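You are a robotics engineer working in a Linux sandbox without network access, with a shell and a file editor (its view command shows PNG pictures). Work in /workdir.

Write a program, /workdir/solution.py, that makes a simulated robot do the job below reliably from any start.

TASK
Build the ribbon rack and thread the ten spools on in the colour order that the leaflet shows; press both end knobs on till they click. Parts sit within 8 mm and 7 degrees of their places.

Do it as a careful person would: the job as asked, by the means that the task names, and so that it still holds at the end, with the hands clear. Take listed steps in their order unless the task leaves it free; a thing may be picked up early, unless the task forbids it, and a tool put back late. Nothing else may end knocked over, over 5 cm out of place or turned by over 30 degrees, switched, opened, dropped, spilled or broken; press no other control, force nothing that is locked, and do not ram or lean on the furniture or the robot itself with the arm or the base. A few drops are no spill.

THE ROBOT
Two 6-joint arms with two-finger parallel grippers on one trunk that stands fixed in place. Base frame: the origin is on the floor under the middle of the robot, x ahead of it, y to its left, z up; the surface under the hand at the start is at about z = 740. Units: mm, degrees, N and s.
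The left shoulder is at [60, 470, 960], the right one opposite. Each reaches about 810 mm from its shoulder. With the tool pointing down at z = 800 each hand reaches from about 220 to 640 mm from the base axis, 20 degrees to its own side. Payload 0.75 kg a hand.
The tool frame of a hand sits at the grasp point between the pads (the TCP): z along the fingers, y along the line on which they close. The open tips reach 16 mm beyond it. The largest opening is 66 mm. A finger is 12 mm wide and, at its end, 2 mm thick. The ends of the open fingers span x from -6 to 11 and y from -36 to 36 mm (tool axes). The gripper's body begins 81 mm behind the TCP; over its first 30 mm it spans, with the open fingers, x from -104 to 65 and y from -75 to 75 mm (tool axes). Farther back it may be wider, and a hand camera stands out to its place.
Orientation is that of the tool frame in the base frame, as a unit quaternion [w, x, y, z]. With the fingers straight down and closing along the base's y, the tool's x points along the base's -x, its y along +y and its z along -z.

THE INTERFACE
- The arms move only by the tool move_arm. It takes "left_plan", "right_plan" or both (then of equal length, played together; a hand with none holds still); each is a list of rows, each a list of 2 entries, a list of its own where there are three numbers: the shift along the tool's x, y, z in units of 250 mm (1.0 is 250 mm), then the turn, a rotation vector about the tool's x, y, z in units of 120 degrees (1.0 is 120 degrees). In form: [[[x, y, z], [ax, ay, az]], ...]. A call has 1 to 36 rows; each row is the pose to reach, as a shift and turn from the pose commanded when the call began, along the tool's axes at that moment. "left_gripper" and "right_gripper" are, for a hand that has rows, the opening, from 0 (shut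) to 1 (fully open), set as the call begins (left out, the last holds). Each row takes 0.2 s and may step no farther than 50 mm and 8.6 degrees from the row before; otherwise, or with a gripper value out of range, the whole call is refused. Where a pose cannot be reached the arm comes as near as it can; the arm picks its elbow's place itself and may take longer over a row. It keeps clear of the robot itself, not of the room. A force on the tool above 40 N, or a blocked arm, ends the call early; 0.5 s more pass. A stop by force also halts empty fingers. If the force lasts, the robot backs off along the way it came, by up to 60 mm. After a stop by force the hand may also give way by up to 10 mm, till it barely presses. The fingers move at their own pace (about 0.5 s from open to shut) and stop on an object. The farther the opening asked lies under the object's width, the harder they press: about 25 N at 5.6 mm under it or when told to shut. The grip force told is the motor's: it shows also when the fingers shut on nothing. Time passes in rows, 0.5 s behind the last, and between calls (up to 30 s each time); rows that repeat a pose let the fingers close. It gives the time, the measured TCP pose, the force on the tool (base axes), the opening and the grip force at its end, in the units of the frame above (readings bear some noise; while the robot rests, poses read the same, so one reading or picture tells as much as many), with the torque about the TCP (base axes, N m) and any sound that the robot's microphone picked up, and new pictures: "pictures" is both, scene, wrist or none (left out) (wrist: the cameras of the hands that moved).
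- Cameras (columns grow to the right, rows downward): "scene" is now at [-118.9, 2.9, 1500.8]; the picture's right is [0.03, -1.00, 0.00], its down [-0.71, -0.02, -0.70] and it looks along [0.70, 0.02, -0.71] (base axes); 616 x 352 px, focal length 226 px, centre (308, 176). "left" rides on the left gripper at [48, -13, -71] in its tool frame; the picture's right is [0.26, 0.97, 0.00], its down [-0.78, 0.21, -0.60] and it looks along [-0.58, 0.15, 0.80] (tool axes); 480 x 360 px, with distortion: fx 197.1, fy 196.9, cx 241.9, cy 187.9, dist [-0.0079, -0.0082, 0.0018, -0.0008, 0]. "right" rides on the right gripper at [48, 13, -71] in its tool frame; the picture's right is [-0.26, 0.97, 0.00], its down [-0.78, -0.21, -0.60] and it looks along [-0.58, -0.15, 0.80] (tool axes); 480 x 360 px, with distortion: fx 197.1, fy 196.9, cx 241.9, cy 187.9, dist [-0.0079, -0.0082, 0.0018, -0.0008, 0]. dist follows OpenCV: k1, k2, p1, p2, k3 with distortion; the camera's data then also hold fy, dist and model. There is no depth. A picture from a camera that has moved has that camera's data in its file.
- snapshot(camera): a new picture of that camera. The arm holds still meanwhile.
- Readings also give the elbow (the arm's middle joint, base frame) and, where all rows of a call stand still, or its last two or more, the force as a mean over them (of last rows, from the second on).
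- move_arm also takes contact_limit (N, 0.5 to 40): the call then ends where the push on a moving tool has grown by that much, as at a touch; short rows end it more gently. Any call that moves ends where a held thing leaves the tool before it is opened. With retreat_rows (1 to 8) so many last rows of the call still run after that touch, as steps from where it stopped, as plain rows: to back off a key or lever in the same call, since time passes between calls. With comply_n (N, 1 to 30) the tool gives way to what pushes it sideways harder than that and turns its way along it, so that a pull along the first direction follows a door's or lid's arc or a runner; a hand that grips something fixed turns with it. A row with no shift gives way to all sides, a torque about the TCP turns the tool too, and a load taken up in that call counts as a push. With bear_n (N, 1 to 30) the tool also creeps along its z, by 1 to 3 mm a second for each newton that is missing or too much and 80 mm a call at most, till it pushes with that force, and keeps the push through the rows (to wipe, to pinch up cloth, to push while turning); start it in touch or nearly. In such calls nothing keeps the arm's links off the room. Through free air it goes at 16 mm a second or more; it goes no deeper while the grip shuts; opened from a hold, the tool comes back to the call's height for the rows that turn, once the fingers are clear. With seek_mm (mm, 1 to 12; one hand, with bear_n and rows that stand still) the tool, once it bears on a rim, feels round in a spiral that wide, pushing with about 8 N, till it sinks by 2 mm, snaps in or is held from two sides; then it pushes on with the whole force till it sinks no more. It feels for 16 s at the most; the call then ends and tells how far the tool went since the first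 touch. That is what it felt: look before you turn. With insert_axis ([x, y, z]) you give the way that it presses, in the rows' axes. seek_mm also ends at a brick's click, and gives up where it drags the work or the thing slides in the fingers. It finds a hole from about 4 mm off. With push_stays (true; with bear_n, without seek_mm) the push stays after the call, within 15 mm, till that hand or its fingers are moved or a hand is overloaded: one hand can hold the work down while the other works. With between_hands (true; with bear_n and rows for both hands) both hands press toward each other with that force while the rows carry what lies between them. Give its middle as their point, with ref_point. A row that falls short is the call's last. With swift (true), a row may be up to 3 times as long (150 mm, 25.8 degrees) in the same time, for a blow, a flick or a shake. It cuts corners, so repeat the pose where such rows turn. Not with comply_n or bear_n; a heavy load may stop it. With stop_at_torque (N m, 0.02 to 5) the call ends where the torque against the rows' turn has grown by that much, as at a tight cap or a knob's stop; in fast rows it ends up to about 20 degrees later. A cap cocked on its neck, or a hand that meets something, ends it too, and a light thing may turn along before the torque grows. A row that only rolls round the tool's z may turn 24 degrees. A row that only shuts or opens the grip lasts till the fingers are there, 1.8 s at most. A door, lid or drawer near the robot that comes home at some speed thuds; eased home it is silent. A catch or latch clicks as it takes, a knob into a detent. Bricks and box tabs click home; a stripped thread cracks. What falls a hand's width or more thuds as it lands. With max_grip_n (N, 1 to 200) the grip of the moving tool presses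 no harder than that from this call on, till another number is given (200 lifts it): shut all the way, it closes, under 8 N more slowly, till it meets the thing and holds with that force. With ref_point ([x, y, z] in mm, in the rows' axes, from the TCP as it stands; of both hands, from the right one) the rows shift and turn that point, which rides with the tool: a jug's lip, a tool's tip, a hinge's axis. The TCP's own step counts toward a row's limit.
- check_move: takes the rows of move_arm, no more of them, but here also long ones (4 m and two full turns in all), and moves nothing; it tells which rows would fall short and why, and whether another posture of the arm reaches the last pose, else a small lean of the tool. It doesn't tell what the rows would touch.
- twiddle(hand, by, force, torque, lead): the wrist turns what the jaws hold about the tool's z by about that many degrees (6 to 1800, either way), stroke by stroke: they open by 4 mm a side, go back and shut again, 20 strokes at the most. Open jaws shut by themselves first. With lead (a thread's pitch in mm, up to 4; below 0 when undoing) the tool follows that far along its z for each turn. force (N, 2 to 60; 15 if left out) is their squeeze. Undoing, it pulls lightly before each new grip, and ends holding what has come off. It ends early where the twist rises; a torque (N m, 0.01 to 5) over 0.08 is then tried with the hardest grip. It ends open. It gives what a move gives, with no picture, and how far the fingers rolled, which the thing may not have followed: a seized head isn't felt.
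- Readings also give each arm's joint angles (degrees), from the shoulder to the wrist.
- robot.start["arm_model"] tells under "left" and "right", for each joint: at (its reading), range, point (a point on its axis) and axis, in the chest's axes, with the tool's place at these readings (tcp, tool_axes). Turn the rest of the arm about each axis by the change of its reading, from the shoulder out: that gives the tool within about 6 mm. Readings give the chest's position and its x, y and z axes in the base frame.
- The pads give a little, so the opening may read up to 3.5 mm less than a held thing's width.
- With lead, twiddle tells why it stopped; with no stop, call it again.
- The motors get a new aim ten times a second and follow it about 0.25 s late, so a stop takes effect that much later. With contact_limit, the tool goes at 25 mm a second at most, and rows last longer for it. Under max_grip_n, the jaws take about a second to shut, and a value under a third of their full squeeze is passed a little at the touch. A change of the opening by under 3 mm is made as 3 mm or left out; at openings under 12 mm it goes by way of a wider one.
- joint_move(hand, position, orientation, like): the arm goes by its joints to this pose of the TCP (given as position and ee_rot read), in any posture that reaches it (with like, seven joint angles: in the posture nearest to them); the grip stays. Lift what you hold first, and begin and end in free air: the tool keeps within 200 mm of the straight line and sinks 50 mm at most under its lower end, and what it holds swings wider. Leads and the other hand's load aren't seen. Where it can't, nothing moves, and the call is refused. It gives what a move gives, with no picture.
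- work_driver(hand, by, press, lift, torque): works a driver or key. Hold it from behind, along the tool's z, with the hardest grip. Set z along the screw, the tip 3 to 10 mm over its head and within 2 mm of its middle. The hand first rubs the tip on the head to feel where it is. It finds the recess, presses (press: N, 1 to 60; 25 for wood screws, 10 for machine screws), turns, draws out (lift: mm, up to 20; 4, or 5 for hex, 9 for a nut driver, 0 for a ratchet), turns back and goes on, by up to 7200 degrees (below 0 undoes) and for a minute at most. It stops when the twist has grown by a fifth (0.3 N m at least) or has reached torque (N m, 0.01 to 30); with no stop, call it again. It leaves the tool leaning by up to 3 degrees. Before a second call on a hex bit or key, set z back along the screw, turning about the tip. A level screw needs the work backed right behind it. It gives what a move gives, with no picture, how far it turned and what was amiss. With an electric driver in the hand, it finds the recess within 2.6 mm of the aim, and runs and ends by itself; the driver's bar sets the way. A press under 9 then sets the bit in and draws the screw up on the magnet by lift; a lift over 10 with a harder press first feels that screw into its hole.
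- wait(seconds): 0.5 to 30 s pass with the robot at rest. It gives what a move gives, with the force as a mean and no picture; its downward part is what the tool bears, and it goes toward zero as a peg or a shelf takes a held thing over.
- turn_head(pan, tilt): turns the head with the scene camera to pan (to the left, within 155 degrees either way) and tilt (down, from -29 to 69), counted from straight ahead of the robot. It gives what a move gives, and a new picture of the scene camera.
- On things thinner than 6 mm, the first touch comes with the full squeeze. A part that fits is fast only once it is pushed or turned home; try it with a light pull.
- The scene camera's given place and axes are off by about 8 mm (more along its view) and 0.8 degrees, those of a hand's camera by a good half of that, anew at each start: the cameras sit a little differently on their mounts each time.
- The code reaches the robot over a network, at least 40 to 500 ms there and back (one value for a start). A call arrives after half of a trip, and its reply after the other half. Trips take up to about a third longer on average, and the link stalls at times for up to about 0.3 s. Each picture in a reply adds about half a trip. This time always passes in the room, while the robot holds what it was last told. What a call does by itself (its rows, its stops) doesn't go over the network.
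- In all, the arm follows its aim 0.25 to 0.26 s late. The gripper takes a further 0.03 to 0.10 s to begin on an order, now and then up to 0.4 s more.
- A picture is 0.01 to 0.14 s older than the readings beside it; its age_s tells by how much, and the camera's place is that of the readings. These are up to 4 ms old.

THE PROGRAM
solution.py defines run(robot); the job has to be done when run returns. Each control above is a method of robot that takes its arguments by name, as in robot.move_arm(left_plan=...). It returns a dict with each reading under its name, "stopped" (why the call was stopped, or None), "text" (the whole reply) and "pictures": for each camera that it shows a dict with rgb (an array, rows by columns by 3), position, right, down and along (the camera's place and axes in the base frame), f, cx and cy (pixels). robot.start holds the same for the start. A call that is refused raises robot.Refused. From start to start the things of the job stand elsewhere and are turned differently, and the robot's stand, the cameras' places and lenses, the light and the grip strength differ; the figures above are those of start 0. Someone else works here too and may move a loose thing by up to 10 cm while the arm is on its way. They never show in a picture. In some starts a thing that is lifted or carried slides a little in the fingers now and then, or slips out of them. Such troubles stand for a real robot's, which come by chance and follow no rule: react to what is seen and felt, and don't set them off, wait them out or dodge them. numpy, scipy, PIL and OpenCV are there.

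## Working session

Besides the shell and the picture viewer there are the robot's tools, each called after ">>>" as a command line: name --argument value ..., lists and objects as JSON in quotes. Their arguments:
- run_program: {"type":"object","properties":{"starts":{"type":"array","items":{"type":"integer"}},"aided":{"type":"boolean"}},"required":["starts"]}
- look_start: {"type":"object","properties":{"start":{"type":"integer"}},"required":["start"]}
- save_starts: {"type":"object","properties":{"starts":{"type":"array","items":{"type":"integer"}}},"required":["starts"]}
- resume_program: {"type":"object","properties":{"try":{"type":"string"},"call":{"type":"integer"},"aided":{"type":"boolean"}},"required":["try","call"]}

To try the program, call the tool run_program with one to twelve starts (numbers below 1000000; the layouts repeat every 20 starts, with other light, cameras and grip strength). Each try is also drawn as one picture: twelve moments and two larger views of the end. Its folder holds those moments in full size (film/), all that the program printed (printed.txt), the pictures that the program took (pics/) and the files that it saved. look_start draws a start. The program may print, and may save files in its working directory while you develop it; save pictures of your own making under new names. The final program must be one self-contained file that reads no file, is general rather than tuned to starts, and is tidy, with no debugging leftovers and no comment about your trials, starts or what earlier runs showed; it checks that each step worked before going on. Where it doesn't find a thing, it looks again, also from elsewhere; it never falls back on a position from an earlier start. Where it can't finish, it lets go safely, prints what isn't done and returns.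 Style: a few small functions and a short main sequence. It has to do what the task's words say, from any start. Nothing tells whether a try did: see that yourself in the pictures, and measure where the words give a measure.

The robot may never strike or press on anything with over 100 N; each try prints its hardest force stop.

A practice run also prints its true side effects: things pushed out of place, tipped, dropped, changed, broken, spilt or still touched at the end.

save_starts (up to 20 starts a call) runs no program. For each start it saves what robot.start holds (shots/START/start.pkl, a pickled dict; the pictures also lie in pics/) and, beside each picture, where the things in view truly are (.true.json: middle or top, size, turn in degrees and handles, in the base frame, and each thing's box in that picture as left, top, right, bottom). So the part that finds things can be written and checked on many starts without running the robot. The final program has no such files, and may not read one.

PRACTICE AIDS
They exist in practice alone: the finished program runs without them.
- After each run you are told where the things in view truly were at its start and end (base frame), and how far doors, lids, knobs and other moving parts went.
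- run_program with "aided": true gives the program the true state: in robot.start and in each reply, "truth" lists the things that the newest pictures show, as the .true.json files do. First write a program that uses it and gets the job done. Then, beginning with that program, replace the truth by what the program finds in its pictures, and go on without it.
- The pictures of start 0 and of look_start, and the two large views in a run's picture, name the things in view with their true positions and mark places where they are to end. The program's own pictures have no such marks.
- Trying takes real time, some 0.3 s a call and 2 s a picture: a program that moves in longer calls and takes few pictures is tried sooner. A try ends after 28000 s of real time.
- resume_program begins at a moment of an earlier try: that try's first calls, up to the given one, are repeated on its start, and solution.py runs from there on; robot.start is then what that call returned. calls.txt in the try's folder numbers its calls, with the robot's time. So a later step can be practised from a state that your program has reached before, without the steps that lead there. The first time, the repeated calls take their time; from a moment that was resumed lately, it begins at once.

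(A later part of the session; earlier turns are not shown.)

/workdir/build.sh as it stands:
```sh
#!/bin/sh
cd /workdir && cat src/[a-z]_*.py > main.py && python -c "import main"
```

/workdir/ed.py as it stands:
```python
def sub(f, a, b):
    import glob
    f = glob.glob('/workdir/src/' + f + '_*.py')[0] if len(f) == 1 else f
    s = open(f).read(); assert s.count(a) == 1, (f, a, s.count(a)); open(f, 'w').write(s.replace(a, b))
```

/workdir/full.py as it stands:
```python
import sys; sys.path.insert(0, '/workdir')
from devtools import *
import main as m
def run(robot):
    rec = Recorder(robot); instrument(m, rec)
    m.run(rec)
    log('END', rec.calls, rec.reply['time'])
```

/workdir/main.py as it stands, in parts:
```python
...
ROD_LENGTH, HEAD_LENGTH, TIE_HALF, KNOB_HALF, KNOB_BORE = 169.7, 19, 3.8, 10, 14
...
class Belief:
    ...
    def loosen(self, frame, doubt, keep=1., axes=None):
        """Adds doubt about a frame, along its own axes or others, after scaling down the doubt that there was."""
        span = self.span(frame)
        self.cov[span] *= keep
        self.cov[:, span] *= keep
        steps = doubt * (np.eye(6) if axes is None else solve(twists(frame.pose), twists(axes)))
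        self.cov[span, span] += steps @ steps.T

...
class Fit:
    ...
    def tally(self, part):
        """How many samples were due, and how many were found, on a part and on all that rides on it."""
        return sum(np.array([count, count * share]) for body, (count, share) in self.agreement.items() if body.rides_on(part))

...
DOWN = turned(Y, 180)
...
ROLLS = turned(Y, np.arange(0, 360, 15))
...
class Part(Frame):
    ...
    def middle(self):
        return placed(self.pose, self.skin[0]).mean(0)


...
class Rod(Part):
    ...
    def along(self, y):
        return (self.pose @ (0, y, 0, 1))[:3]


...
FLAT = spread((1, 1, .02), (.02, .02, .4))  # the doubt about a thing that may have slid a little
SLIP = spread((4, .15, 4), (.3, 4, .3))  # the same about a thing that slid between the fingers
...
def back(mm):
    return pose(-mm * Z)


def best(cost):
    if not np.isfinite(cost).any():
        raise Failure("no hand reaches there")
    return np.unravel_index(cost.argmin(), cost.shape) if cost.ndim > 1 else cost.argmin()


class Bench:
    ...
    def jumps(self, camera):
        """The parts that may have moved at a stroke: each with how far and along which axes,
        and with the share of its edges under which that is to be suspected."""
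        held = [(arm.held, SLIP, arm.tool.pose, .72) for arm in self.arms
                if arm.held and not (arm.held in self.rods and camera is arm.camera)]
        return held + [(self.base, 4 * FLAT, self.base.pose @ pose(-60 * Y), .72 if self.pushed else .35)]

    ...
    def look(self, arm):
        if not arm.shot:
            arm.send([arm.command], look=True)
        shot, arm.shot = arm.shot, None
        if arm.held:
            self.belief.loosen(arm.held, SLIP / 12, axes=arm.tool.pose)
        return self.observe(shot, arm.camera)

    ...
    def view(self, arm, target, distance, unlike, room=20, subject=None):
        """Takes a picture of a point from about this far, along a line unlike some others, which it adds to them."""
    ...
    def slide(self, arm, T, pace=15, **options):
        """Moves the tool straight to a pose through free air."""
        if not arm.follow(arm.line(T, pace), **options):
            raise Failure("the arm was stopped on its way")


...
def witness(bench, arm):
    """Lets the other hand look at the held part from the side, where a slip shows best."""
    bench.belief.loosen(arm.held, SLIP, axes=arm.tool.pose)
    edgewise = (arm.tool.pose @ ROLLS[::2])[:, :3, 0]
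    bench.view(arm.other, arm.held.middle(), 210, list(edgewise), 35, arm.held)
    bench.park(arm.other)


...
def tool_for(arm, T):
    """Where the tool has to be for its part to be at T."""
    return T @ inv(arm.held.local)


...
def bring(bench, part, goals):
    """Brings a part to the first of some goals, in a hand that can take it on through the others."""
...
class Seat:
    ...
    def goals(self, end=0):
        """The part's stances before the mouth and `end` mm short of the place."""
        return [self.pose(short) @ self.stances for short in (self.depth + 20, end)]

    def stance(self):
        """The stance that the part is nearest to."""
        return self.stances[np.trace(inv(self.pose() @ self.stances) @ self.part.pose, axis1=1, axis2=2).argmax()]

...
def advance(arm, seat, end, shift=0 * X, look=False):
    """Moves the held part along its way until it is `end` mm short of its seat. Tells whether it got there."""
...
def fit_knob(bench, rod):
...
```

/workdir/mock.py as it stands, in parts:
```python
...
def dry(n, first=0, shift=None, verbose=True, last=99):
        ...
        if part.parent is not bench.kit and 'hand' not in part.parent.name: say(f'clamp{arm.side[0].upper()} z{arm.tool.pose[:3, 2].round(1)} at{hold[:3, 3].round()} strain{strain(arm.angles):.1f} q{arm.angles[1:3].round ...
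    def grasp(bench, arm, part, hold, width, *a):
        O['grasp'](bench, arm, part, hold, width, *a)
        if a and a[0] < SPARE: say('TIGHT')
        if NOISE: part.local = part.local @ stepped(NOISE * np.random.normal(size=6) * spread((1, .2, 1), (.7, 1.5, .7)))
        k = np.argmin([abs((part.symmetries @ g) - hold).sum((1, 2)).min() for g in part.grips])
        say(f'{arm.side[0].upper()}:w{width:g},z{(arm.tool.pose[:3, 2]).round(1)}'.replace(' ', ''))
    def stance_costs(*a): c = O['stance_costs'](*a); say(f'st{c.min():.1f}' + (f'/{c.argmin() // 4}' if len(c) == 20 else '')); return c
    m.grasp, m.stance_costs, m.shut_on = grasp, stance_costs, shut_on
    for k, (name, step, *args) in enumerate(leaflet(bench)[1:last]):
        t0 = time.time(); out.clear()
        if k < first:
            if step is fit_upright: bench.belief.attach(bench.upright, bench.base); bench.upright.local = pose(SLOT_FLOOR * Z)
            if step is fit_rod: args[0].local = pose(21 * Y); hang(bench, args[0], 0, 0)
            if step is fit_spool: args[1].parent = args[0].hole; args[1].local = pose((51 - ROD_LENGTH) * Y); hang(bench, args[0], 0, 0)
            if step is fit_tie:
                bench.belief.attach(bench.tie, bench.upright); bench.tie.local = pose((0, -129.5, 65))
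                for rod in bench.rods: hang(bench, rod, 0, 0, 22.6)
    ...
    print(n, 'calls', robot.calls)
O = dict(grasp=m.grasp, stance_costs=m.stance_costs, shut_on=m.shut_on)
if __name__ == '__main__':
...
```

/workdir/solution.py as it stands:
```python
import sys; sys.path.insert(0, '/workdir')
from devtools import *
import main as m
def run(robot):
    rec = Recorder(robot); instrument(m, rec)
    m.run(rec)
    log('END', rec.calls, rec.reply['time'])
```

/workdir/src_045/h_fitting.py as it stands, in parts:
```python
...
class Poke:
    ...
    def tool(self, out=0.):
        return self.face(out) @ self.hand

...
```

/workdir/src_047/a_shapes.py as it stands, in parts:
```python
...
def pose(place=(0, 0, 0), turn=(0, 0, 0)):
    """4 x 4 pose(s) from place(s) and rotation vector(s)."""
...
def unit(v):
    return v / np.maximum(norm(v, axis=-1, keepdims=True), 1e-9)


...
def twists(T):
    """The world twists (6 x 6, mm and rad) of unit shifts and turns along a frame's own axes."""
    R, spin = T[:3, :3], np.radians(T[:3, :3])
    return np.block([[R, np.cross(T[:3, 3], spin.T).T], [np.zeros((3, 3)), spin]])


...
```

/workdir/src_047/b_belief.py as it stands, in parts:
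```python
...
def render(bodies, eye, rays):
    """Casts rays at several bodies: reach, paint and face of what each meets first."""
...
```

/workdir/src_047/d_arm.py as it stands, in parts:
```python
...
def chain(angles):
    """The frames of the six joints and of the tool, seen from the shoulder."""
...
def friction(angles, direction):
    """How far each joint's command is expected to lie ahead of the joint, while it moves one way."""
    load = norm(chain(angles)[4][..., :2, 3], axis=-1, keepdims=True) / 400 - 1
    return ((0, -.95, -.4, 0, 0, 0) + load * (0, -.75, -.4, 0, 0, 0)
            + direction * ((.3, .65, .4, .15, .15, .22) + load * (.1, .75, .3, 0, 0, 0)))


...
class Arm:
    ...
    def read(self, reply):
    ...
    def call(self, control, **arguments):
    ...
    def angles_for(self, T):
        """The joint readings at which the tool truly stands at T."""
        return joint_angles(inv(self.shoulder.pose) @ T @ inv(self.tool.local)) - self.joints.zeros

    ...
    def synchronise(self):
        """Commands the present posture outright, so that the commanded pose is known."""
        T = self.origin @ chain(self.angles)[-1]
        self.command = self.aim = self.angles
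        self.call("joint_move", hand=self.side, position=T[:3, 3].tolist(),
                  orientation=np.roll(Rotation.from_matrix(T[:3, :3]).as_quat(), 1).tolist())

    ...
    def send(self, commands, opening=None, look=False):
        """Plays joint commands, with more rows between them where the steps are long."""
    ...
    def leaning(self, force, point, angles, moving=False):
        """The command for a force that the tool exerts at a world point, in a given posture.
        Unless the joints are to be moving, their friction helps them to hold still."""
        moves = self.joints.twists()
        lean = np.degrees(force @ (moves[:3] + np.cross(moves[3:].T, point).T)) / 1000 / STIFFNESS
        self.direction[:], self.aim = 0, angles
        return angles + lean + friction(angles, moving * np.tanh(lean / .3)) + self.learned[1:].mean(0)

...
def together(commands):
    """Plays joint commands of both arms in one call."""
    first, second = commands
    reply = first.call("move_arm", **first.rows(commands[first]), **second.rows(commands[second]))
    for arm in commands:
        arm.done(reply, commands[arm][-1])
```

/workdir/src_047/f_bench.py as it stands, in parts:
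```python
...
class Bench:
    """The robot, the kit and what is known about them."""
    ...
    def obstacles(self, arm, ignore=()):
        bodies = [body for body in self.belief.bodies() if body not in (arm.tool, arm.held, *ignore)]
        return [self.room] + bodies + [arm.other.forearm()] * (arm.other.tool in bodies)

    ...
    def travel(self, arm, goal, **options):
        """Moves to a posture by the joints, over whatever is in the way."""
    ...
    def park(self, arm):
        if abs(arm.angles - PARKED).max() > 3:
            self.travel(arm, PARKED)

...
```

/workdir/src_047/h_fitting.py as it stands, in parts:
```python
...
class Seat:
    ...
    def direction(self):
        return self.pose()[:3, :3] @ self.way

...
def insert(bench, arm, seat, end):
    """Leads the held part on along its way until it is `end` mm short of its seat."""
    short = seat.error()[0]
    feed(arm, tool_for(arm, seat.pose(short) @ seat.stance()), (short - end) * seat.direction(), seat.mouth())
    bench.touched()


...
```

```bash
cd /workdir && ls runs | tr '\n' ' '; grep -h '^!!' runs/*/log.txt | cut -c1-170 | tail -30
```

```text
002_start1 003_start0 004_start0 005_start0 006_start0 007_start0 007_start20 008_start0 008_start20 009_start0 009_start15 010_start0 011_start0 012_start0 013_start0 014_start0 015_start0 016_start0 017_start0 018_start0 019_start0 020_start0 021_start0 022_start0 023_start0 024_start0 025_start0 026_start0 027_start0 028_start0 029_start0 030_start0 031_start0 031_start8 032_start0 033_start0 033_start1 033_start17 033_start19 033_start5 033_start9 035_start0 035_start15 035_start17 035_start19 035_start5 035_start9 036_start1005 036_start1009 036_start1015 036_start1017 037_start1005 037_start1009 037_start1015 037_start1017 038_start1017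 039_start1017 040_start1017 041_start1017 042_start1017 043_start1017 044_start1017 045_start1017 046_start1017 047_start2005 047_start2006 047_start2009 047_start2014 !! [562] FAILURE in grasp: the fingers missed the knob @ ['grasp']
!! [398] FAILURE in push_home: a rod does not go all the way in @ ['push_home']
!! [532] FAILURE in confirm: the rod is not where it should be @ ['confirm']
!! [557] FAILURE in find: the rod is nowhere to be seen @ ['find']
!! [576] FAILURE in find: the rod is nowhere to be seen @ ['find']
!! [597] FAILURE in find: the rod is nowhere to be seen @ ['find']
!! [615] FAILURE in find: the rod is nowhere to be seen @ ['find']
!! [633] FAILURE in find: the rod is nowhere to be seen @ ['find']
!! [652] FAILURE in find: the rod is nowhere to be seen @ ['find']
!! [520] FAILURE in fit_knob: the far knob did not click @ ['fit_knob', 'press_knob']
!! [546] FAILURE in fit_knob: the far knob did not click @ ['fit_knob', 'press_knob']
!! [582] FAILURE in fit_knob: the far knob did not click @ ['fit_knob', 'press_knob']
!! [652] FAILURE in fit_knob: the near knob missed the rod @ ['fit_knob', 'thread', 'withdraw']
!! [519] FAILURE in confirm: Can't pickle <class 'main.Bench'>: it's not the same object as main.Bench @ ['confirm', 'look', 'obs', 'checkpoint']
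!! [543] FAILURE in press_knob: the robot refused a move: row 1 steps farther than a row can; nothing moved @ ['press_knob', 'short', 'together', 'call']
!! [546] FAILURE in squeeze: the robot refused a move: row 1 steps farther than a row can; nothing moved @ ['squeeze', 'push', 'together', 'tog', 'together', 'call']
!! [585] FAILURE in squeeze: the robot refused a move: row 1 steps farther than a row can; nothing moved @ ['squeeze', 'push', 'together', 'tog', 'together', 'call']
!! [617] FAILURE in squeeze: the robot refused a move: row 1 steps farther than a row can; nothing moved @ ['squeeze', 'push', 'together', 'tog', 'together', 'call']
!! [639] FAILURE in squeeze: the robot refused a move: row 1 steps farther than a row can; nothing moved @ ['squeeze', 'push', 'together', 'tog', 'together', 'call']
!! [180] FAILURE in fit_rod: the near rod does not go in @ ['fit_rod', 'enter']
!! [528] FAILURE in fit_knob: the far knob did not click @ ['fit_knob']
!! [606] FAILURE in fit_knob: the near knob missed the rod @ ['fit_knob', 'thread', 'withdraw']
!! [680] FAILURE in confirm: the near knob is not where it should be @ ['confirm']
!! [730] FAILURE in fit_knob: the near knob missed the rod @ ['fit_knob', 'thread', 'withdraw']
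!! [763] FAILURE in fit_knob: the near knob missed the rod @ ['fit_knob', 'thread', 'withdraw']
!! [819] FAILURE in fit_knob: the near knob missed the rod @ ['fit_knob', 'thread', 'withdraw']
!! [858] FAILURE in fit_knob: the near knob missed the rod @ ['fit_knob', 'thread', 'withdraw']
!! [880] FAILURE in fit_knob: the arm was stopped on its way @ ['fit_knob', 'thread', 'enter', 'bring', 'pick', 'inspect', 'travel']
!! [941] FAILURE in fit_knob: no hand reaches there @ ['fit_knob', 'thread', 'enter', 'bring', 'best']
!! [551] FAILURE in shut_on: the fingers missed the far knob @ ['shut_on']
```

```bash
cd /workdir && cat ed.py && cat > /tmp/edit1.py <<'EOF'
import sys; sys.path.insert(0, '/workdir')
from ed import sub
# 1. commanded pose after stops
sub('d', '''        self.clicked = False
        self.read(robot.start)
''', '''        self.clicked, self.adrift = False, True
        self.read(robot.start)
''')
sub('d', '''        """Commands the present posture outright, so that the commanded pose is known."""
        T = self.origin @ chain(self.angles)[-1]
        self.command = self.aim = self.angles
        self.call("joint_move", hand=self.side, position=T[:3, 3].tolist(),
                  orientation=np.roll(Rotation.from_matrix(T[:3, :3]).as_quat(), 1).tolist())
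''', '''        """Gives the supposed command outright, so that the commanded pose is known again."""
        if self.adrift:
            T = self.origin @ chain(self.command)[-1]
            self.call("joint_move", hand=self.side, position=T[:3, 3].tolist(),
                      orientation=np.roll(Rotation.from_matrix(T[:3, :3]).as_quat(), 1).tolist())
            self.adrift = False
''')
sub('d', '''        """Whether a call went to its end. If not, the robot now holds the measured posture."""
        complete = not reply["stopped"] and "out of reach" not in reply["text"]
        self.command = command if complete else self.angles
        return complete
''', '''        """Whether a call went to its end. If not, the robot now holds the measured posture against its weight."""
        complete = not reply["stopped"] and "out of reach" not in reply["text"]
        self.command = command if complete else self.angles + friction(self.angles, 0)
        self.adrift |= not complete
        return complete
''')
sub('f', '''            self.travel(arm, PARKED)
''', '''            self.travel(arm, PARKED)
        arm.synchronise()
''')
sub('z', '''    if "kit found" in bench.done:
        for part in bench.parts:
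''', '''    if "kit found" in bench.done:
        for arm in bench.arms:
            if arm.adrift:
                bench.park(arm)
        for part in bench.parts:
''')
# 2. pushes
sub('d', '''    def leaning(self, force, point, angles, moving=False):
        """The command for a force that the tool exerts at a world point, in a given posture.
        Unless the joints are to be moving, their friction helps them to hold still."""
        moves = self.joints.twists()
        lean = np.degrees(force @ (moves[:3] + np.cross(moves[3:].T, point).T)) / 1000 / STIFFNESS
        self.direction[:], self.aim = 0, angles
        return angles + lean + friction(angles, moving * np.tanh(lean / .3)) + self.learned[1:].mean(0)

    def press(self, force, point):
        goal = self.leaning(force, point, self.angles, moving=True)
        return self.send(np.linspace(self.command, goal, 5)[[1, 2, 3, 4, 4, 4]])

    def relax(self):
        """Takes all push off the joints."""
        return self.send(np.linspace(self.command, self.leaning(0 * X, 0 * X, self.angles), 5)[1:])
''', '''    def standing(self, direction=0):
        """The command that keeps the present posture, with the joints about to move in some direction or in none."""
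        self.direction[:], self.aim = 0, self.angles
        return self.angles + friction(self.angles, direction) + self.learned[1:].mean(0)

    def lean(self, force, point):
        """What the command needs on top, for a force that the tool exerts at a world point."""
        moves = self.joints.twists()
        return np.degrees(force @ (moves[:3] + np.cross(moves[3:].T, point).T)) / 1000 / STIFFNESS

    def press(self, force, point):
        lean = self.lean(force, point)
        self.send(np.linspace(self.command, self.standing(np.tanh(lean / .3)) + lean, 5)[[1, 2, 3, 4, 4, 4]])

    def pushes(self, way, forces):
        """The commands for some forces along a way, along which the tool is to move on a little."""
        ahead = self.angles_for(pose(1.5 * way) @ self.tool.pose) - self.angles
        start = self.standing(np.tanh(ahead * LEVERS / .3)) + ahead - self.standing()
        forces = forces[..., None]
        return self.standing() + np.minimum(forces / 14, 1) * start + forces * self.lean(way, self.tool.pose[:3, 3])

    def relax(self):
        """Takes all push off the joints."""
        self.send(np.linspace(self.command, self.standing(), 5)[1:])
''')
sub('h', '''    stands = {bench.left: (-way, bench.left.angles), bench.right: (way, bench.right.angles)}

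    def push(*forces):
        together({arm: [arm.leaning(force * way, arm.tool.pose[:3, 3], angles) for force in forces]
                  for arm, (way, angles) in stands.items()})

    for peak in (11, 16, 21, 26, 32, 32):
        push(*np.minimum((5, 14, 23, 32, 32, 23, 14, 5), peak))
        if bench.left.clicked:
            break
    push(2, 0)
''', '''    forces = np.minimum.outer((11, 16, 21, 26, 32, 32), (5, 14, 23, 32, 32, 23, 14, 5, 0))
    for left, right in zip(bench.left.pushes(-way, forces), bench.right.pushes(way, forces)):
        together({bench.left: left, bench.right: right})
        if bench.left.clicked:
            break
''')
EOF
python /tmp/edit1.py && grep -n "leaning(" src/*.py; grep -n "squeeze\|together" runs/047_start2006/log.txt | head -40; grep -n "STOP\|stopped\|\] move_arm" runs/047_start2006/log.txt | cut -c1-330 | head
```

```text
def sub(f, a, b):
    import glob
    f = glob.glob('/workdir/src/' + f + '_*.py')[0] if len(f) == 1 else f
    s = open(f).read(); assert s.count(a) == 1, (f, a, s.count(a)); open(f, 'w').write(s.replace(a, b))
1003:  [516] together F [-0.1  5.   0.3] at [-0.1  0.2 -0.1] F [ -9.9 -13.2   6.4] at [-0.2  0.9  2.4]
1004:  [517] together F [-6.3  3.6 -0.6] at [-0.4  0.6 -0.3] F [ 7.1  0.7 -2.7] at [0.1 1.2 2.8]
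1006:  [518] together F [-4.6  0.1 -0.2] at [-0.2  0.5 -0.2] F [ 4.1  3.7 -2. ] at [-0.4  1.3  1.7]
1008:  [519] together F [-3.7 -0.9 -0.3] at [-0.3  0.3  0.3] F [-2.  -1.   0.5] at [-0.8  0.9  1. ]
1010:  [520] together F [-4.3 -1.3  0.5] at [-0.4  0.   1.2] F [-6.5 -5.3  3. ] at [-2.   1.8  3.4]
1012:  [521] together F [-5.4 -0.9  1. ] at [-0.5  0.2  1.7] F [-8.4 -6.9  3.7] at [-2.5  2.6  6.6]
1013:  [522] together F [ 7.   0.8 -6.5] at [0.6 1.2 1.3] F [-4.3 -4.2 -0.5] at [ 0.9  3.7 12.4]
1014:  [515-522] squeeze False
1059:  [556] together F [ 1.6  5.1 -3.4] at [-0.2  1.3 -0.7] F [ 1.8 -4.6  1. ] at [0.5 2.1 5.7]
1060:  [557] together F [-5.6  4.5 -2.6] at [-0.3  0.9 -0.4] F [-3.  -7.3  2. ] at [-0.1  1.6  4. ]
1062:  [558] together F [-2.1 -0.2 -0.7] at [-0.4  0.3 -0. ] F [-1.5 -1.3  0.9] at [-1.2  1.3  1.3]
1064:  [559] together F [-4.4 -0.7 -0.9] at [-0.3  0.1  0.2] F [-3.7 -2.9  1.3] at [-2.   1.3  0.8]
1066:  [560] together F [-5.6  0.8 -0.3] at [-0.7  0.1  0.2] F [-8.2 -5.7  3.5] at [-2.6  1.   1.3]
1068:  [561] together F [-3.2 -1.  -0.5] at [-1.3 -0.4  0.1] F [ 3.6  3.6 -2. ] at [-3.   3.7  6.9]
1069:  [562] together F [-8.9 -0.4 -0.6] at [-1.3 -0.8  0.1] F [-8.4 -3.5  5.8] at [-2.6  3.3  6.7]
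1070:  [555-562] squeeze True
1005:  [518] move_arm {} stopped in row 6 (left hand): the arm was blocked; the commanded pose is now the measured one :: stopped in row 6 (left hand): the arm was blocked; the commanded pose is now the measured one
1007:  [519] move_arm {} stopped in row 6 (left hand): the arm was blocked; the commanded pose is now the measured one :: stopped in row 6 (left hand): the arm was blocked; the commanded pose is now the measured one
1009:  [520] move_arm {} stopped in row 6 (left hand): the arm was blocked; the commanded pose is now the measured one :: stopped in row 6 (left hand): the arm was blocked; the commanded pose is now the measured one
1011:  [521] move_arm {} stopped in row 6 (left hand): the arm was blocked; the commanded pose is now the measured one :: stopped in row 6 (left hand): the arm was blocked; the commanded pose is now the measured one
1061:  [558] move_arm {} stopped in row 6 (left hand): the arm was blocked; the commanded pose is now the measured one :: stopped in row 6 (left hand): the arm was blocked; the commanded pose is now the measured one
1063:  [559] move_arm {} stopped in row 6 (left hand): the arm was blocked; the commanded pose is now the measured one :: stopped in row 6 (left hand): the arm was blocked; the commanded pose is now the measured one
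1065:  [560] move_arm {} stopped in row 6 (left hand): the arm was blocked; the commanded pose is now the measured one :: stopped in row 6 (left hand): the arm was blocked; the commanded pose is now the measured one
1067:  [561] move_arm {} stopped in row 6 (left hand): the arm was blocked; the commanded pose is now the measured one :: heard: snap | stopped in row 6 (left hand): the arm was blocked; the commanded pose is now the measured one
1633:  [880] move_arm {'right_gripper': 1.0, 'pictures': 'wrist'} None :: right hand out of reach, approached as far as the arm can: row 6 (row 6: the arm would meet the robot's body; short by 7.0 mm and 2.0 degrees)
1635:!! [880] FAILURE in fit_knob: the arm was stopped on its way @ ['fit_knob', 'thread', 'enter', 'bring', 'pick', 'inspect', 'travel']
```

```bash
cd /workdir && cat > /tmp/edit2.py <<'EOF'
import sys; sys.path.insert(0, '/workdir')
from ed import sub
# 3. bearing down
sub('h', '''    A part with wide holes may take one of several `leans` on its way."""

    def __init__(self, part, parent, place, way, lead, depth, play, leans=(0,)):
        self.part, self.parent, self.local = part, parent, pose(place)
        self.way, self.lead, self.depth, self.play = way, lead * way, depth, play
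''', '''    A part with wide holes may take one of several `leans` on its way. Past the mouth it is led `sag` mm low."""

    def __init__(self, part, parent, place, way, lead, depth, play, leans=(0,), sag=0):
        self.part, self.parent, self.local = part, parent, pose(place)
        self.way, self.lead, self.depth, self.play, self.sag = way, lead * way, depth, play, sag
''')
sub('h', '''    def error(self):
''', '''    def aim(self, short):
        """Where the part is led to, to be so far short of its place."""
        low = self.sag * np.clip((self.depth + 4 - short) / 8, 0, 1)
        return pose(-low * Z) @ self.pose(short) @ self.stance()

    def error(self):
''')
sub('h', '''    start, stance = seat.error()[0], seat.stance()
    shorts = np.linspace(start, end, int(abs(start - end) / 4) + 2)[1:]
    path = arm.angles_for(np.array([tool_for(arm, pose(shift) @ seat.pose(short) @ stance) for short in shorts]))
''', '''    start = seat.error()[0]
    shorts = np.linspace(start, end, int(abs(start - end) / 4) + 2)[1:]
    path = arm.angles_for(np.array([tool_for(arm, pose(shift) @ seat.aim(short)) for short in shorts]))
''')
sub('h', '''tool_for(arm, seat.pose(short) @ seat.stance()), (short - end)''', '''tool_for(arm, seat.aim(short)), (short - end)''')
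sub('h', '''Y, KNOB_HALF, depth, 3.5)
''', '''Y, KNOB_HALF, depth, 3.5, sag=2)
''')
sub('h', '''def fit_knob(bench, rod):
''', '''def fit_knob(bench, rod):
    """The knob is borne down on the rod as it goes on, which keeps the rod from sliding back."""
''')
# 4. the other hand looks at the heads
sub('h', '''    if arm is bench.right:
        bench.view(bench.left, np.mean([rod.along(HEAD_LENGTH + 3) for rod in rods], axis=0), 200, [], 35)
        bench.park(bench.left)
    bench.look(arm)
''', '''    with contextlib.suppress(Failure):
        bench.view(arm.other, np.mean([rod.along(HEAD_LENGTH + 3) for rod in rods], axis=0), 200, [], 35)
    bench.park(arm.other)
    bench.look(arm)
''')
# 5. witnessing
sub('h', '''    for k in range(14):
        shift = seat.play * (.35 + k / 12) *''', '''    for k in range(7):
        shift = seat.play * (.35 + k / 10) *''')
sub('h', '''    arm, lead_in = bring(bench, seat.part, seat.goals(end)), min(12, .6 * seat.depth)
    for _ in range(3):
        for clear in (13, 8):
            advance(arm, seat, seat.depth + clear, look=True)
            watch(bench, arm)
        entered''', '''    lead_in = min(12, .6 * seat.depth)
    for _ in range(3):
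        arm = bring(bench, seat.part, seat.goals(end))
        if seat.part is bench.upright:  # it hides the slot from the hand that holds it
            witness(bench, arm)
        for clear in (13, 8):
            advance(arm, seat, seat.depth + clear, look=True)
            bench.look(arm)
        entered''')
sub('h', '''            watch(bench, arm)
            if seat.error()[0] < seat.depth - lead_in / 2:''', '''            bench.look(arm)
            if seat.error()[0] < seat.depth - lead_in / 2:''')
sub('g', '''    """Lets the other hand look at the held part from the side, where a slip shows best."""
    bench.belief.loosen(arm.held, SLIP, axes=arm.tool.pose)
    edgewise = (arm.tool.pose @ ROLLS[::2])[:, :3, 0]
    bench.view(arm.other, arm.held.middle(), 210, list(edgewise), 35, arm.held)
    bench.park(arm.other)


def watch(bench, arm):
    """Looks at the held part. A hand's own camera hardly tells the tilt of a rod, so a doubtful one is witnessed."""
    due, found = bench.look(arm).tally(arm.held)
    if arm.held in bench.rods and found <= .55 * due:
        witness(bench, arm)
''', '''    """Lets the other hand look at the held part from the side, where a slip shows best.
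    A rod is held up between the arms for that, since its tilt takes a close view."""
    if arm.held in bench.rods:
        bench.travel(arm, arm.angles_for(pose(STAGE, -30 * np.sign(arm.origin[1, 3]) * X) @ DOWN))
    bench.belief.loosen(arm.held, SLIP, axes=arm.tool.pose)
    edgewise = (arm.tool.pose @ ROLLS[::2])[:, :3, 0]
    bench.view(arm.other, arm.held.middle(), 180, list(edgewise), 35, arm.held)
    bench.park(arm.other)
''')
sub('g', '''SPARE = 16  # how much wider than a part the fingers are before they shut on it
''', '''SPARE = 16  # how much wider than a part the fingers are before they shut on it
STAGE = (380, 0, 920)  # a place in free air that both hands reach well
''')
sub('g', '''    bench.slide(arm, pose(45 * Z) @ arm.tool.pose, 10, look=True)
    watch(bench, arm)
    return arm
''', '''    bench.slide(arm, pose(45 * Z) @ arm.tool.pose, 10, look=True)
    bench.look(arm)
    if part in bench.rods:
        witness(bench, arm)
    return arm
''')
sub('g', '''look=True)
    watch(bench, arm)
    return arm
''', '''look=True)
    bench.look(arm)
    return arm
''')
sub('f', '''        if arm.held:
            self.belief.loosen(arm.held, SLIP / 12, axes=arm.tool.pose)
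''', '''        if arm.held and arm.held not in self.rods:
            self.belief.loosen(arm.held, SLIP / 12, axes=arm.tool.pose)
''')
# 6. jumps of the base
sub('f', '''        """The parts that may have moved at a stroke: each with how far and along which axes,
        and with the share of its edges under which that is to be suspected."""
        held = [(arm.held, SLIP, arm.tool.pose, .72) for arm in self.arms
                if arm.held and not (arm.held in self.rods and camera is arm.camera)]
        return held + [(self.base, 4 * FLAT, self.base.pose @ pose(-60 * Y), .72 if self.pushed else .35)]
''', '''        """The parts that may have moved at a stroke: each with how far and along which axes, the share of its
        edge samples under which that is to be suspected, and how many more a jump has to bring."""
        held = [(arm.held, SLIP, arm.tool.pose, .72, 4) for arm in self.arms
                if arm.held and not (arm.held in self.rods and camera is arm.camera)]
        return held + [(self.base, 4 * FLAT, self.base.pose @ pose(-60 * Y), .72 if self.pushed else .35, 15)]
''')
sub('f', '''        for part, doubt, axes, suspect in self.jumps(camera):
            due, found = fit.tally(part)
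            if due >= 12 and''', '''        for part, doubt, axes, suspect, gain in self.jumps(camera):
            due, found = fit.tally(part)
            if due >= 3 * gain and''')
sub('f', '''max(found + 4, max(''', '''max(found + gain, max(''')
sub('d', '''width - 5 < self.opening''', '''width - 3.7 < self.opening''')
EOF
python /tmp/edit2.py && ./build.sh && grep -n "watch" main.py; grep -h "shut_on" runs/047*/log.txt runs/037*/log.txt | grep -v FAIL | awk -F"'" '{print $4, $5}' | awk '{print $2, $4}' | sort | uniq -c | awk '{printf "%s:%s%s ", $2, $3, $1}'
```

```text
,:array([2 ,:array([-0.1 ,:array([-0.,1 bar:6.8,1 bar:7.0,1 bar:7.1,1 bar:7.3,2 knob:20.1,4 knob:22.2,1 knob:22.4,7 knob:22.6,6 knob:22.8,3 knob:22.9,3 knob:23.0,1 rod:10.2,1 rod:10.8,2 rod:10.9,1 rod:22.4,2 rod:22.6,3 rod:22.8,2 rod:22.9,1 rod:8.7,1 rod:9.0,1 rod:9.2,1 rod:9.8,1 spool:45.2,4 spool:45.3,7 spool:45.4,11 spool:45.5,6 spool:45.6,2 spool:45.9,2 spool:46.2,1 spool:46.7,2 spool:46.8,1 spool:46.9,4 
```

```bash
cd /workdir && python - <<'EOF'
s = open('mock.py').read()
s = s.replace("    m.grasp, m.stance_costs, m.shut_on = grasp, stance_costs, shut_on\n", '''    def view(self, arm, target, *a, **k):
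        try: r = O['view'](self, arm, target, *a, **k)
        except Failure as f: say('NOVIEW', f); raise
        d = target - arm.camera.pose[:3, 3]; hid = render(self.obstacles(arm, [a[3] if len(a) > 3 else None]), target, -unit(d)[None])[0][0] < norm(d)
        say(f'view{arm.side[0].upper()}:{norm(d):.0f}{unit(d).round(1)}{"HID" * int(hid)}'.replace(' ', '')); return r
    Bench.view = view
    m.grasp, m.stance_costs, m.shut_on = grasp, stance_costs, shut_on
''')
s = s.replace("O = dict(", "O = dict(view=m.Bench.view, ")
open('mock.py', 'w').write(s)
EOF
export OMP_NUM_THREADS=1; (NOISE=0.7 python mock.py 0,1,5,9,14,7,12,10 0 2 > m1.txt 2>&1 &) ; NOISE=0.7 python mock.py 0,1,5,9,14,7,12,10 14 > m2.txt 2>&1; sleep 20; cat m1.txt m2.txt | cut -c1-260
```

```text
0 upright L:w42,z[0.0.-1.] st0.0 viewR:243[0.50.7-0.5] (1s)
0 far rod L:w11,z[0.3-0.-1.] viewR:243[-0.0.5-0.9] st0.1 (3s)
0 near rod L:w11,z[-0.-0.-1.] viewR:243[-0.0.5-0.9] st0.1 (3s)
0 calls 114
1 upright L:w42,z[-0.1-0.1-1.] st0.0 viewR:324[0.20.8-0.6] (1s)
1 far rod L:w11,z[0.3-0.-1.] viewR:243[-0.0.5-0.9] st0.1 (3s)
1 near rod L:w11,z[0.-0.-1.] viewR:243[-0.0.5-0.9] st0.1 (3s)
1 calls 115
5 upright L:w42,z[0.0.-1.] st0.0 viewR:324[0.30.7-0.6] (1s)
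5 far rod L:w11,z[0.3-0.-1.] viewR:243[-0.0.5-0.9] st0.1 (3s)
5 near rod L:w11,z[-0.-0.-1.] viewR:243[-0.0.5-0.9] st0.1 (3s)
5 calls 114
9 upright L:w42,z[0.20.-1.] st0.0 viewR:324[0.30.7-0.6] (1s)
9 far rod L:w11,z[0.3-0.-1.] viewR:243[-0.0.5-0.9] st0.1 (2s)
9 near rod L:w11,z[0.-0.-1.] viewR:243[-0.0.5-0.9] st0.1 (3s)
9 calls 114
14 upright L:w42,z[0.3-0.-0.9] st0.0 viewR:324[0.40.7-0.6] (1s)
14 far rod L:w11,z[0.3-0.-1.] viewR:243[-0.0.5-0.9] st0.3 (2s)
14 near rod L:w11,z[0.-0.-1.] viewR:243[-0.0.5-0.9] st0.1 (3s)
14 calls 117
7 upright L:w42,z[0.0.-1.] st0.0 viewR:243[0.50.7-0.5] (1s)
7 far rod L:w11,z[0.3-0.-1.] viewR:243[-0.0.5-0.9] st0.1 (3s)
7 near rod L:w11,z[0.-0.-1.] viewR:243[-0.0.5-0.9] st0.1 (3s)
7 calls 114
12 upright L:w42,z[0.1-0.1-1.] st0.0 viewR:324[0.30.7-0.7] (1s)
12 far rod L:w11,z[0.3-0.-1.] viewR:243[-0.0.5-0.9] st0.1 (3s)
12 near rod L:w11,z[0.-0.-1.] viewR:243[-0.0.5-0.9] st0.1 (3s)
12 calls 114
10 upright L:w42,z[-0.-0.-1.] st0.0 viewR:324[0.20.8-0.6] (1s)
10 far rod L:w11,z[0.3-0.-1.] viewR:243[-0.0.5-0.9] st0.1 (3s)
10 near rod L:w11,z[0.-0.-1.] viewR:243[-0.0.5-0.9] st0.1 (3s)
10 calls 115
0 far knob L:w20,z[-0.30.-1.] stinf R:w24,z[-0.21.0.] st0.4 viewL:200[0.2-0.1-1.] clampR z[-0.   0.8 -0.6] at[ -0. -12.   8.] strain0.0 q[56. 57.] clampL z[-0.  -0.7 -0.7] at[ 0. 16.  6.] strain0.0 q[39. 87.] (17s)
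0 near knob L:w24,z[0.-0.-1.] st0.5 viewR:360[0.90.2-0.4] clampR z[-0.   0.8 -0.6] at[ -0. -12.   8.] strain0.0 q[44. 84.] clampL z[ 0.  -0.7 -0.7] at[ 0. 16.  6.] strain0.0 q[ 28. 110.] (11s)
0 last check viewL:260[0.1-0.2-1.] viewL:260[0.30.3-0.9] (5s)
0 calls 118
1 far knob R:w24,z[-0.0.5-0.9] st0.1 viewL:200[0.2-0.1-1.] clampR z[-0.   0.8 -0.6] at[ -0. -12.   8.] strain0.0 q[46. 78.] clampL z[-0.  -0.7 -0.7] at[ 0. 16.  6.] strain0.0 q[45. 75.] (9s)
1 near knob L:w24,z[-0.-0.3-1.] st1.9 viewR:360[0.10.2-1.] clampR z[ 0.   0.8 -0.6] at[ -0. -12.   8.] strain0.0 q[ 35. 101.] clampL z[ 0.  -0.7 -0.7] at[ 0. 16.  6.] strain0.0 q[34. 98.] (11s)
1 last check viewR:260[0.20.1-1.] viewR:260[-0.30.5-0.8] (4s)
1 calls 108
5 far knob L:w24,z[0.0.3-1.] st0.6 NOVIEW no hand reaches there clampR z[ 0.4  0.8 -0.4] at[ -6. -16.   6.] strain1.5 q[69. 41.] clampL z[-0.  -0.7 -0.7] at[ 0. 16.  6.] strain0.0 q[45. 77.] (8s)
5 near knob L:w24,z[-0.0.3-1.] st0.2 viewR:360[0.80.6-0.1]HID clampR z[ 0.2  0.7 -0.7] at[ -2. -11.   8.] strain0.0 q[60. 47.] clampL z[-0.  -0.7 -0.7] at[ 0. 16.  6.] strain0.0 q[ 32. 103.] (10s)
5 last check viewL:260[0.1-0.2-1.] viewL:260[0.30.4-0.8] (5s)
5 calls 107
9 far knob L:w24,z[-0.-0.3-1.] stinf R:w24,z[-0.10.7-0.7] st1.3 viewL:200[0.2-0.1-1.] clampR z[ 0.4  0.8 -0.5] at[ -4. -12.   6.] strain0.2 q[64. 47.] clampL z[-0.  -0.7 -0.7] at[ 0. 16.  6.] strain0.0 q[59. 49.] (11s)
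9 near knob L:w24,z[-0.-0.3-1.] st0.6 NOVIEW no free way clampR z[-0.   0.8 -0.6] at[ -0. -12.   8.] strain0.0 q[59. 51.] clampL z[ 0.  -0.7 -0.7] at[ 0. 16.  6.] strain0.0 q[42. 83.] (9s)
9 last check viewL:260[0.1-0.2-1.] viewL:260[0.50.3-0.8] (4s)
9 calls 113
14 far knob L:w24,z[0.-0.3-1.] stinf R:w24,z[0.80.2-0.6] st0.9 viewL:200[0.2-0.1-1.] clampR z[ 0.3  0.8 -0.6] at[ -3. -12.   7.] strain0.0 q[60. 52.] clampL z[ 0.1 -0.7 -0.7] at[-1. 16.  6.] strain0.0 q[59. 48.] (13s)
14 near knob L:w24,z[-0.-0.3-1.] st1.9 viewR:360[-0.0.5-0.9]HID clampR z[-0.   0.8 -0.6] at[ -0. -12.   8.] strain0.0 q[53. 64.] clampL z[-0.  -0.7 -0.7] at[ 0. 16.  6.] strain0.0 q[44. 78.] (9s)
14 last check viewL:260[0.1-0.2-1.] viewL:260[0.50.2-0.8] (3s)
14 calls 117
7 far knob L:w24,z[0.0.3-1.] st0.4 NOVIEW no free way clampR z[ 0.2  0.8 -0.5] at[ -3. -12.   6.] strain0.3 q[64. 47.] clampL z[-0.  -0.7 -0.7] at[ 0. 16.  6.] strain0.0 q[37. 93.] (10s)
7 near knob L:w24,z[-0.0.3-1.] st0.3 viewR:360[0.80.6-0.3]HID clampR z[-0.   0.8 -0.6] at[ -0. -12.   8.] strain0.0 q[57. 56.] clampL z[-0.  -0.7 -0.7] at[ 0. 16.  6.] strain0.0 q[ 25. 115.] (10s)
7 last check viewL:260[0.1-0.2-1.] viewL:260[-0.0.4-0.9] (5s)
7 calls 108
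12 far knob L:w24,z[0.-0.3-1.] stinf R:w24,z[-0.10.8-0.7] st0.7 viewL:200[0.2-0.1-1.] clampR z[ 0.1  0.8 -0.6] at[ -1. -12.   8.] strain0.0 q[58. 54.] clampL z[-0.  -0.7 -0.7] at[ 0. 16.  6.] strain0.0 q[50. 65.] (14s)
12 near knob L:w24,z[-0.-0.3-1.] st1.0 viewR:360[1.0.2-0.2] clampR z[-0.   0.8 -0.6] at[ -0. -12.   8.] strain0.0 q[45. 80.] clampL z[ 0.  -0.7 -0.7] at[ 0. 16.  6.] strain0.0 q[37. 92.] (10s)
12 last check viewL:260[0.1-0.2-1.] viewL:260[0.40.2-0.9] (4s)
12 calls 117
10 far knob L:w24,z[0.-0.3-1.] stinf R:w24,z[-0.10.7-0.7] st0.8 viewL:200[0.2-0.1-1.] clampR z[ 0.2  0.8 -0.6] at[ -2. -12.   7.] strain0.0 q[60. 51.] clampL z[-0.  -0.7 -0.7] at[ 0. 16.  6.] strain0.0 q[48. 71.] (15s)
10 near knob L:w24,z[0.-0.-1.] st0.6 NOVIEW no free way clampR z[ 0.   0.8 -0.6] at[ -0. -12.   8.] strain0.0 q[50. 70.] clampL z[ 0.  -0.7 -0.7] at[ 0. 16.  6.] strain0.0 q[34. 97.] (9s)
10 last check viewL:260[0.1-0.2-1.] viewL:260[0.30.3-0.9] (4s)
10 calls 113
```

```bash
cd /workdir && cat > /tmp/edit3.py <<'EOF'
import sys; sys.path.insert(0, '/workdir')
from ed import sub
sub('h', '''    with contextlib.suppress(Failure):
        bench.view(arm.other, np.mean([rod.along(HEAD_LENGTH + 3) for rod in rods], axis=0), 200, [], 35)
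    bench.park(arm.other)
    bench.look(arm)
''', '''    if arm is bench.right:
        bench.view(bench.left, np.mean([rod.along(HEAD_LENGTH + 3) for rod in rods], axis=0), 200, [], 35)
        bench.park(bench.left)
    bench.look(arm)
''')
sub('g', '-30 * np.sign', '-45 * np.sign')
sub('g', '180, list(edgewise), 35,', '190, list(edgewise), 25,')
EOF
python /tmp/edit3.py && ./build.sh; export OMP_NUM_THREADS=1; NOISE=0.7 python mock.py 0,5,14 0 2 | cut -c1-260
```

```text
0 upright L:w42,z[0.0.-1.] st0.0 viewR:257[0.40.7-0.6] (1s)
0 far rod L:w11,z[0.3-0.-1.] viewR:190[0.0.4-0.9] st0.1 (2s)
0 near rod L:w11,z[-0.-0.-1.] viewR:190[0.0.4-0.9] st0.1 (3s)
0 calls 114
5 upright L:w42,z[0.0.-1.] st0.0 viewR:342[0.30.7-0.6] (0s)
5 far rod L:w11,z[0.30.-1.] viewR:190[0.0.4-0.9] st0.1 (2s)
5 near rod L:w11,z[-0.-0.-1.] viewR:190[-0.0.5-0.9] st0.1 (2s)
5 calls 114
14 upright L:w42,z[0.3-0.-0.9] st0.1 viewR:256[0.20.9-0.5] (1s)
14 far rod L:w11,z[0.3-0.-1.] viewR:190[0.0.4-0.9] st0.2 (2s)
14 near rod L:w11,z[0.-0.-1.] viewR:190[-0.0.5-0.9] st0.1 (2s)
14 calls 117
```

```bash
cd /workdir && cp full.py solution.py && du -sh runs
```

```text
1.1G	runs
```

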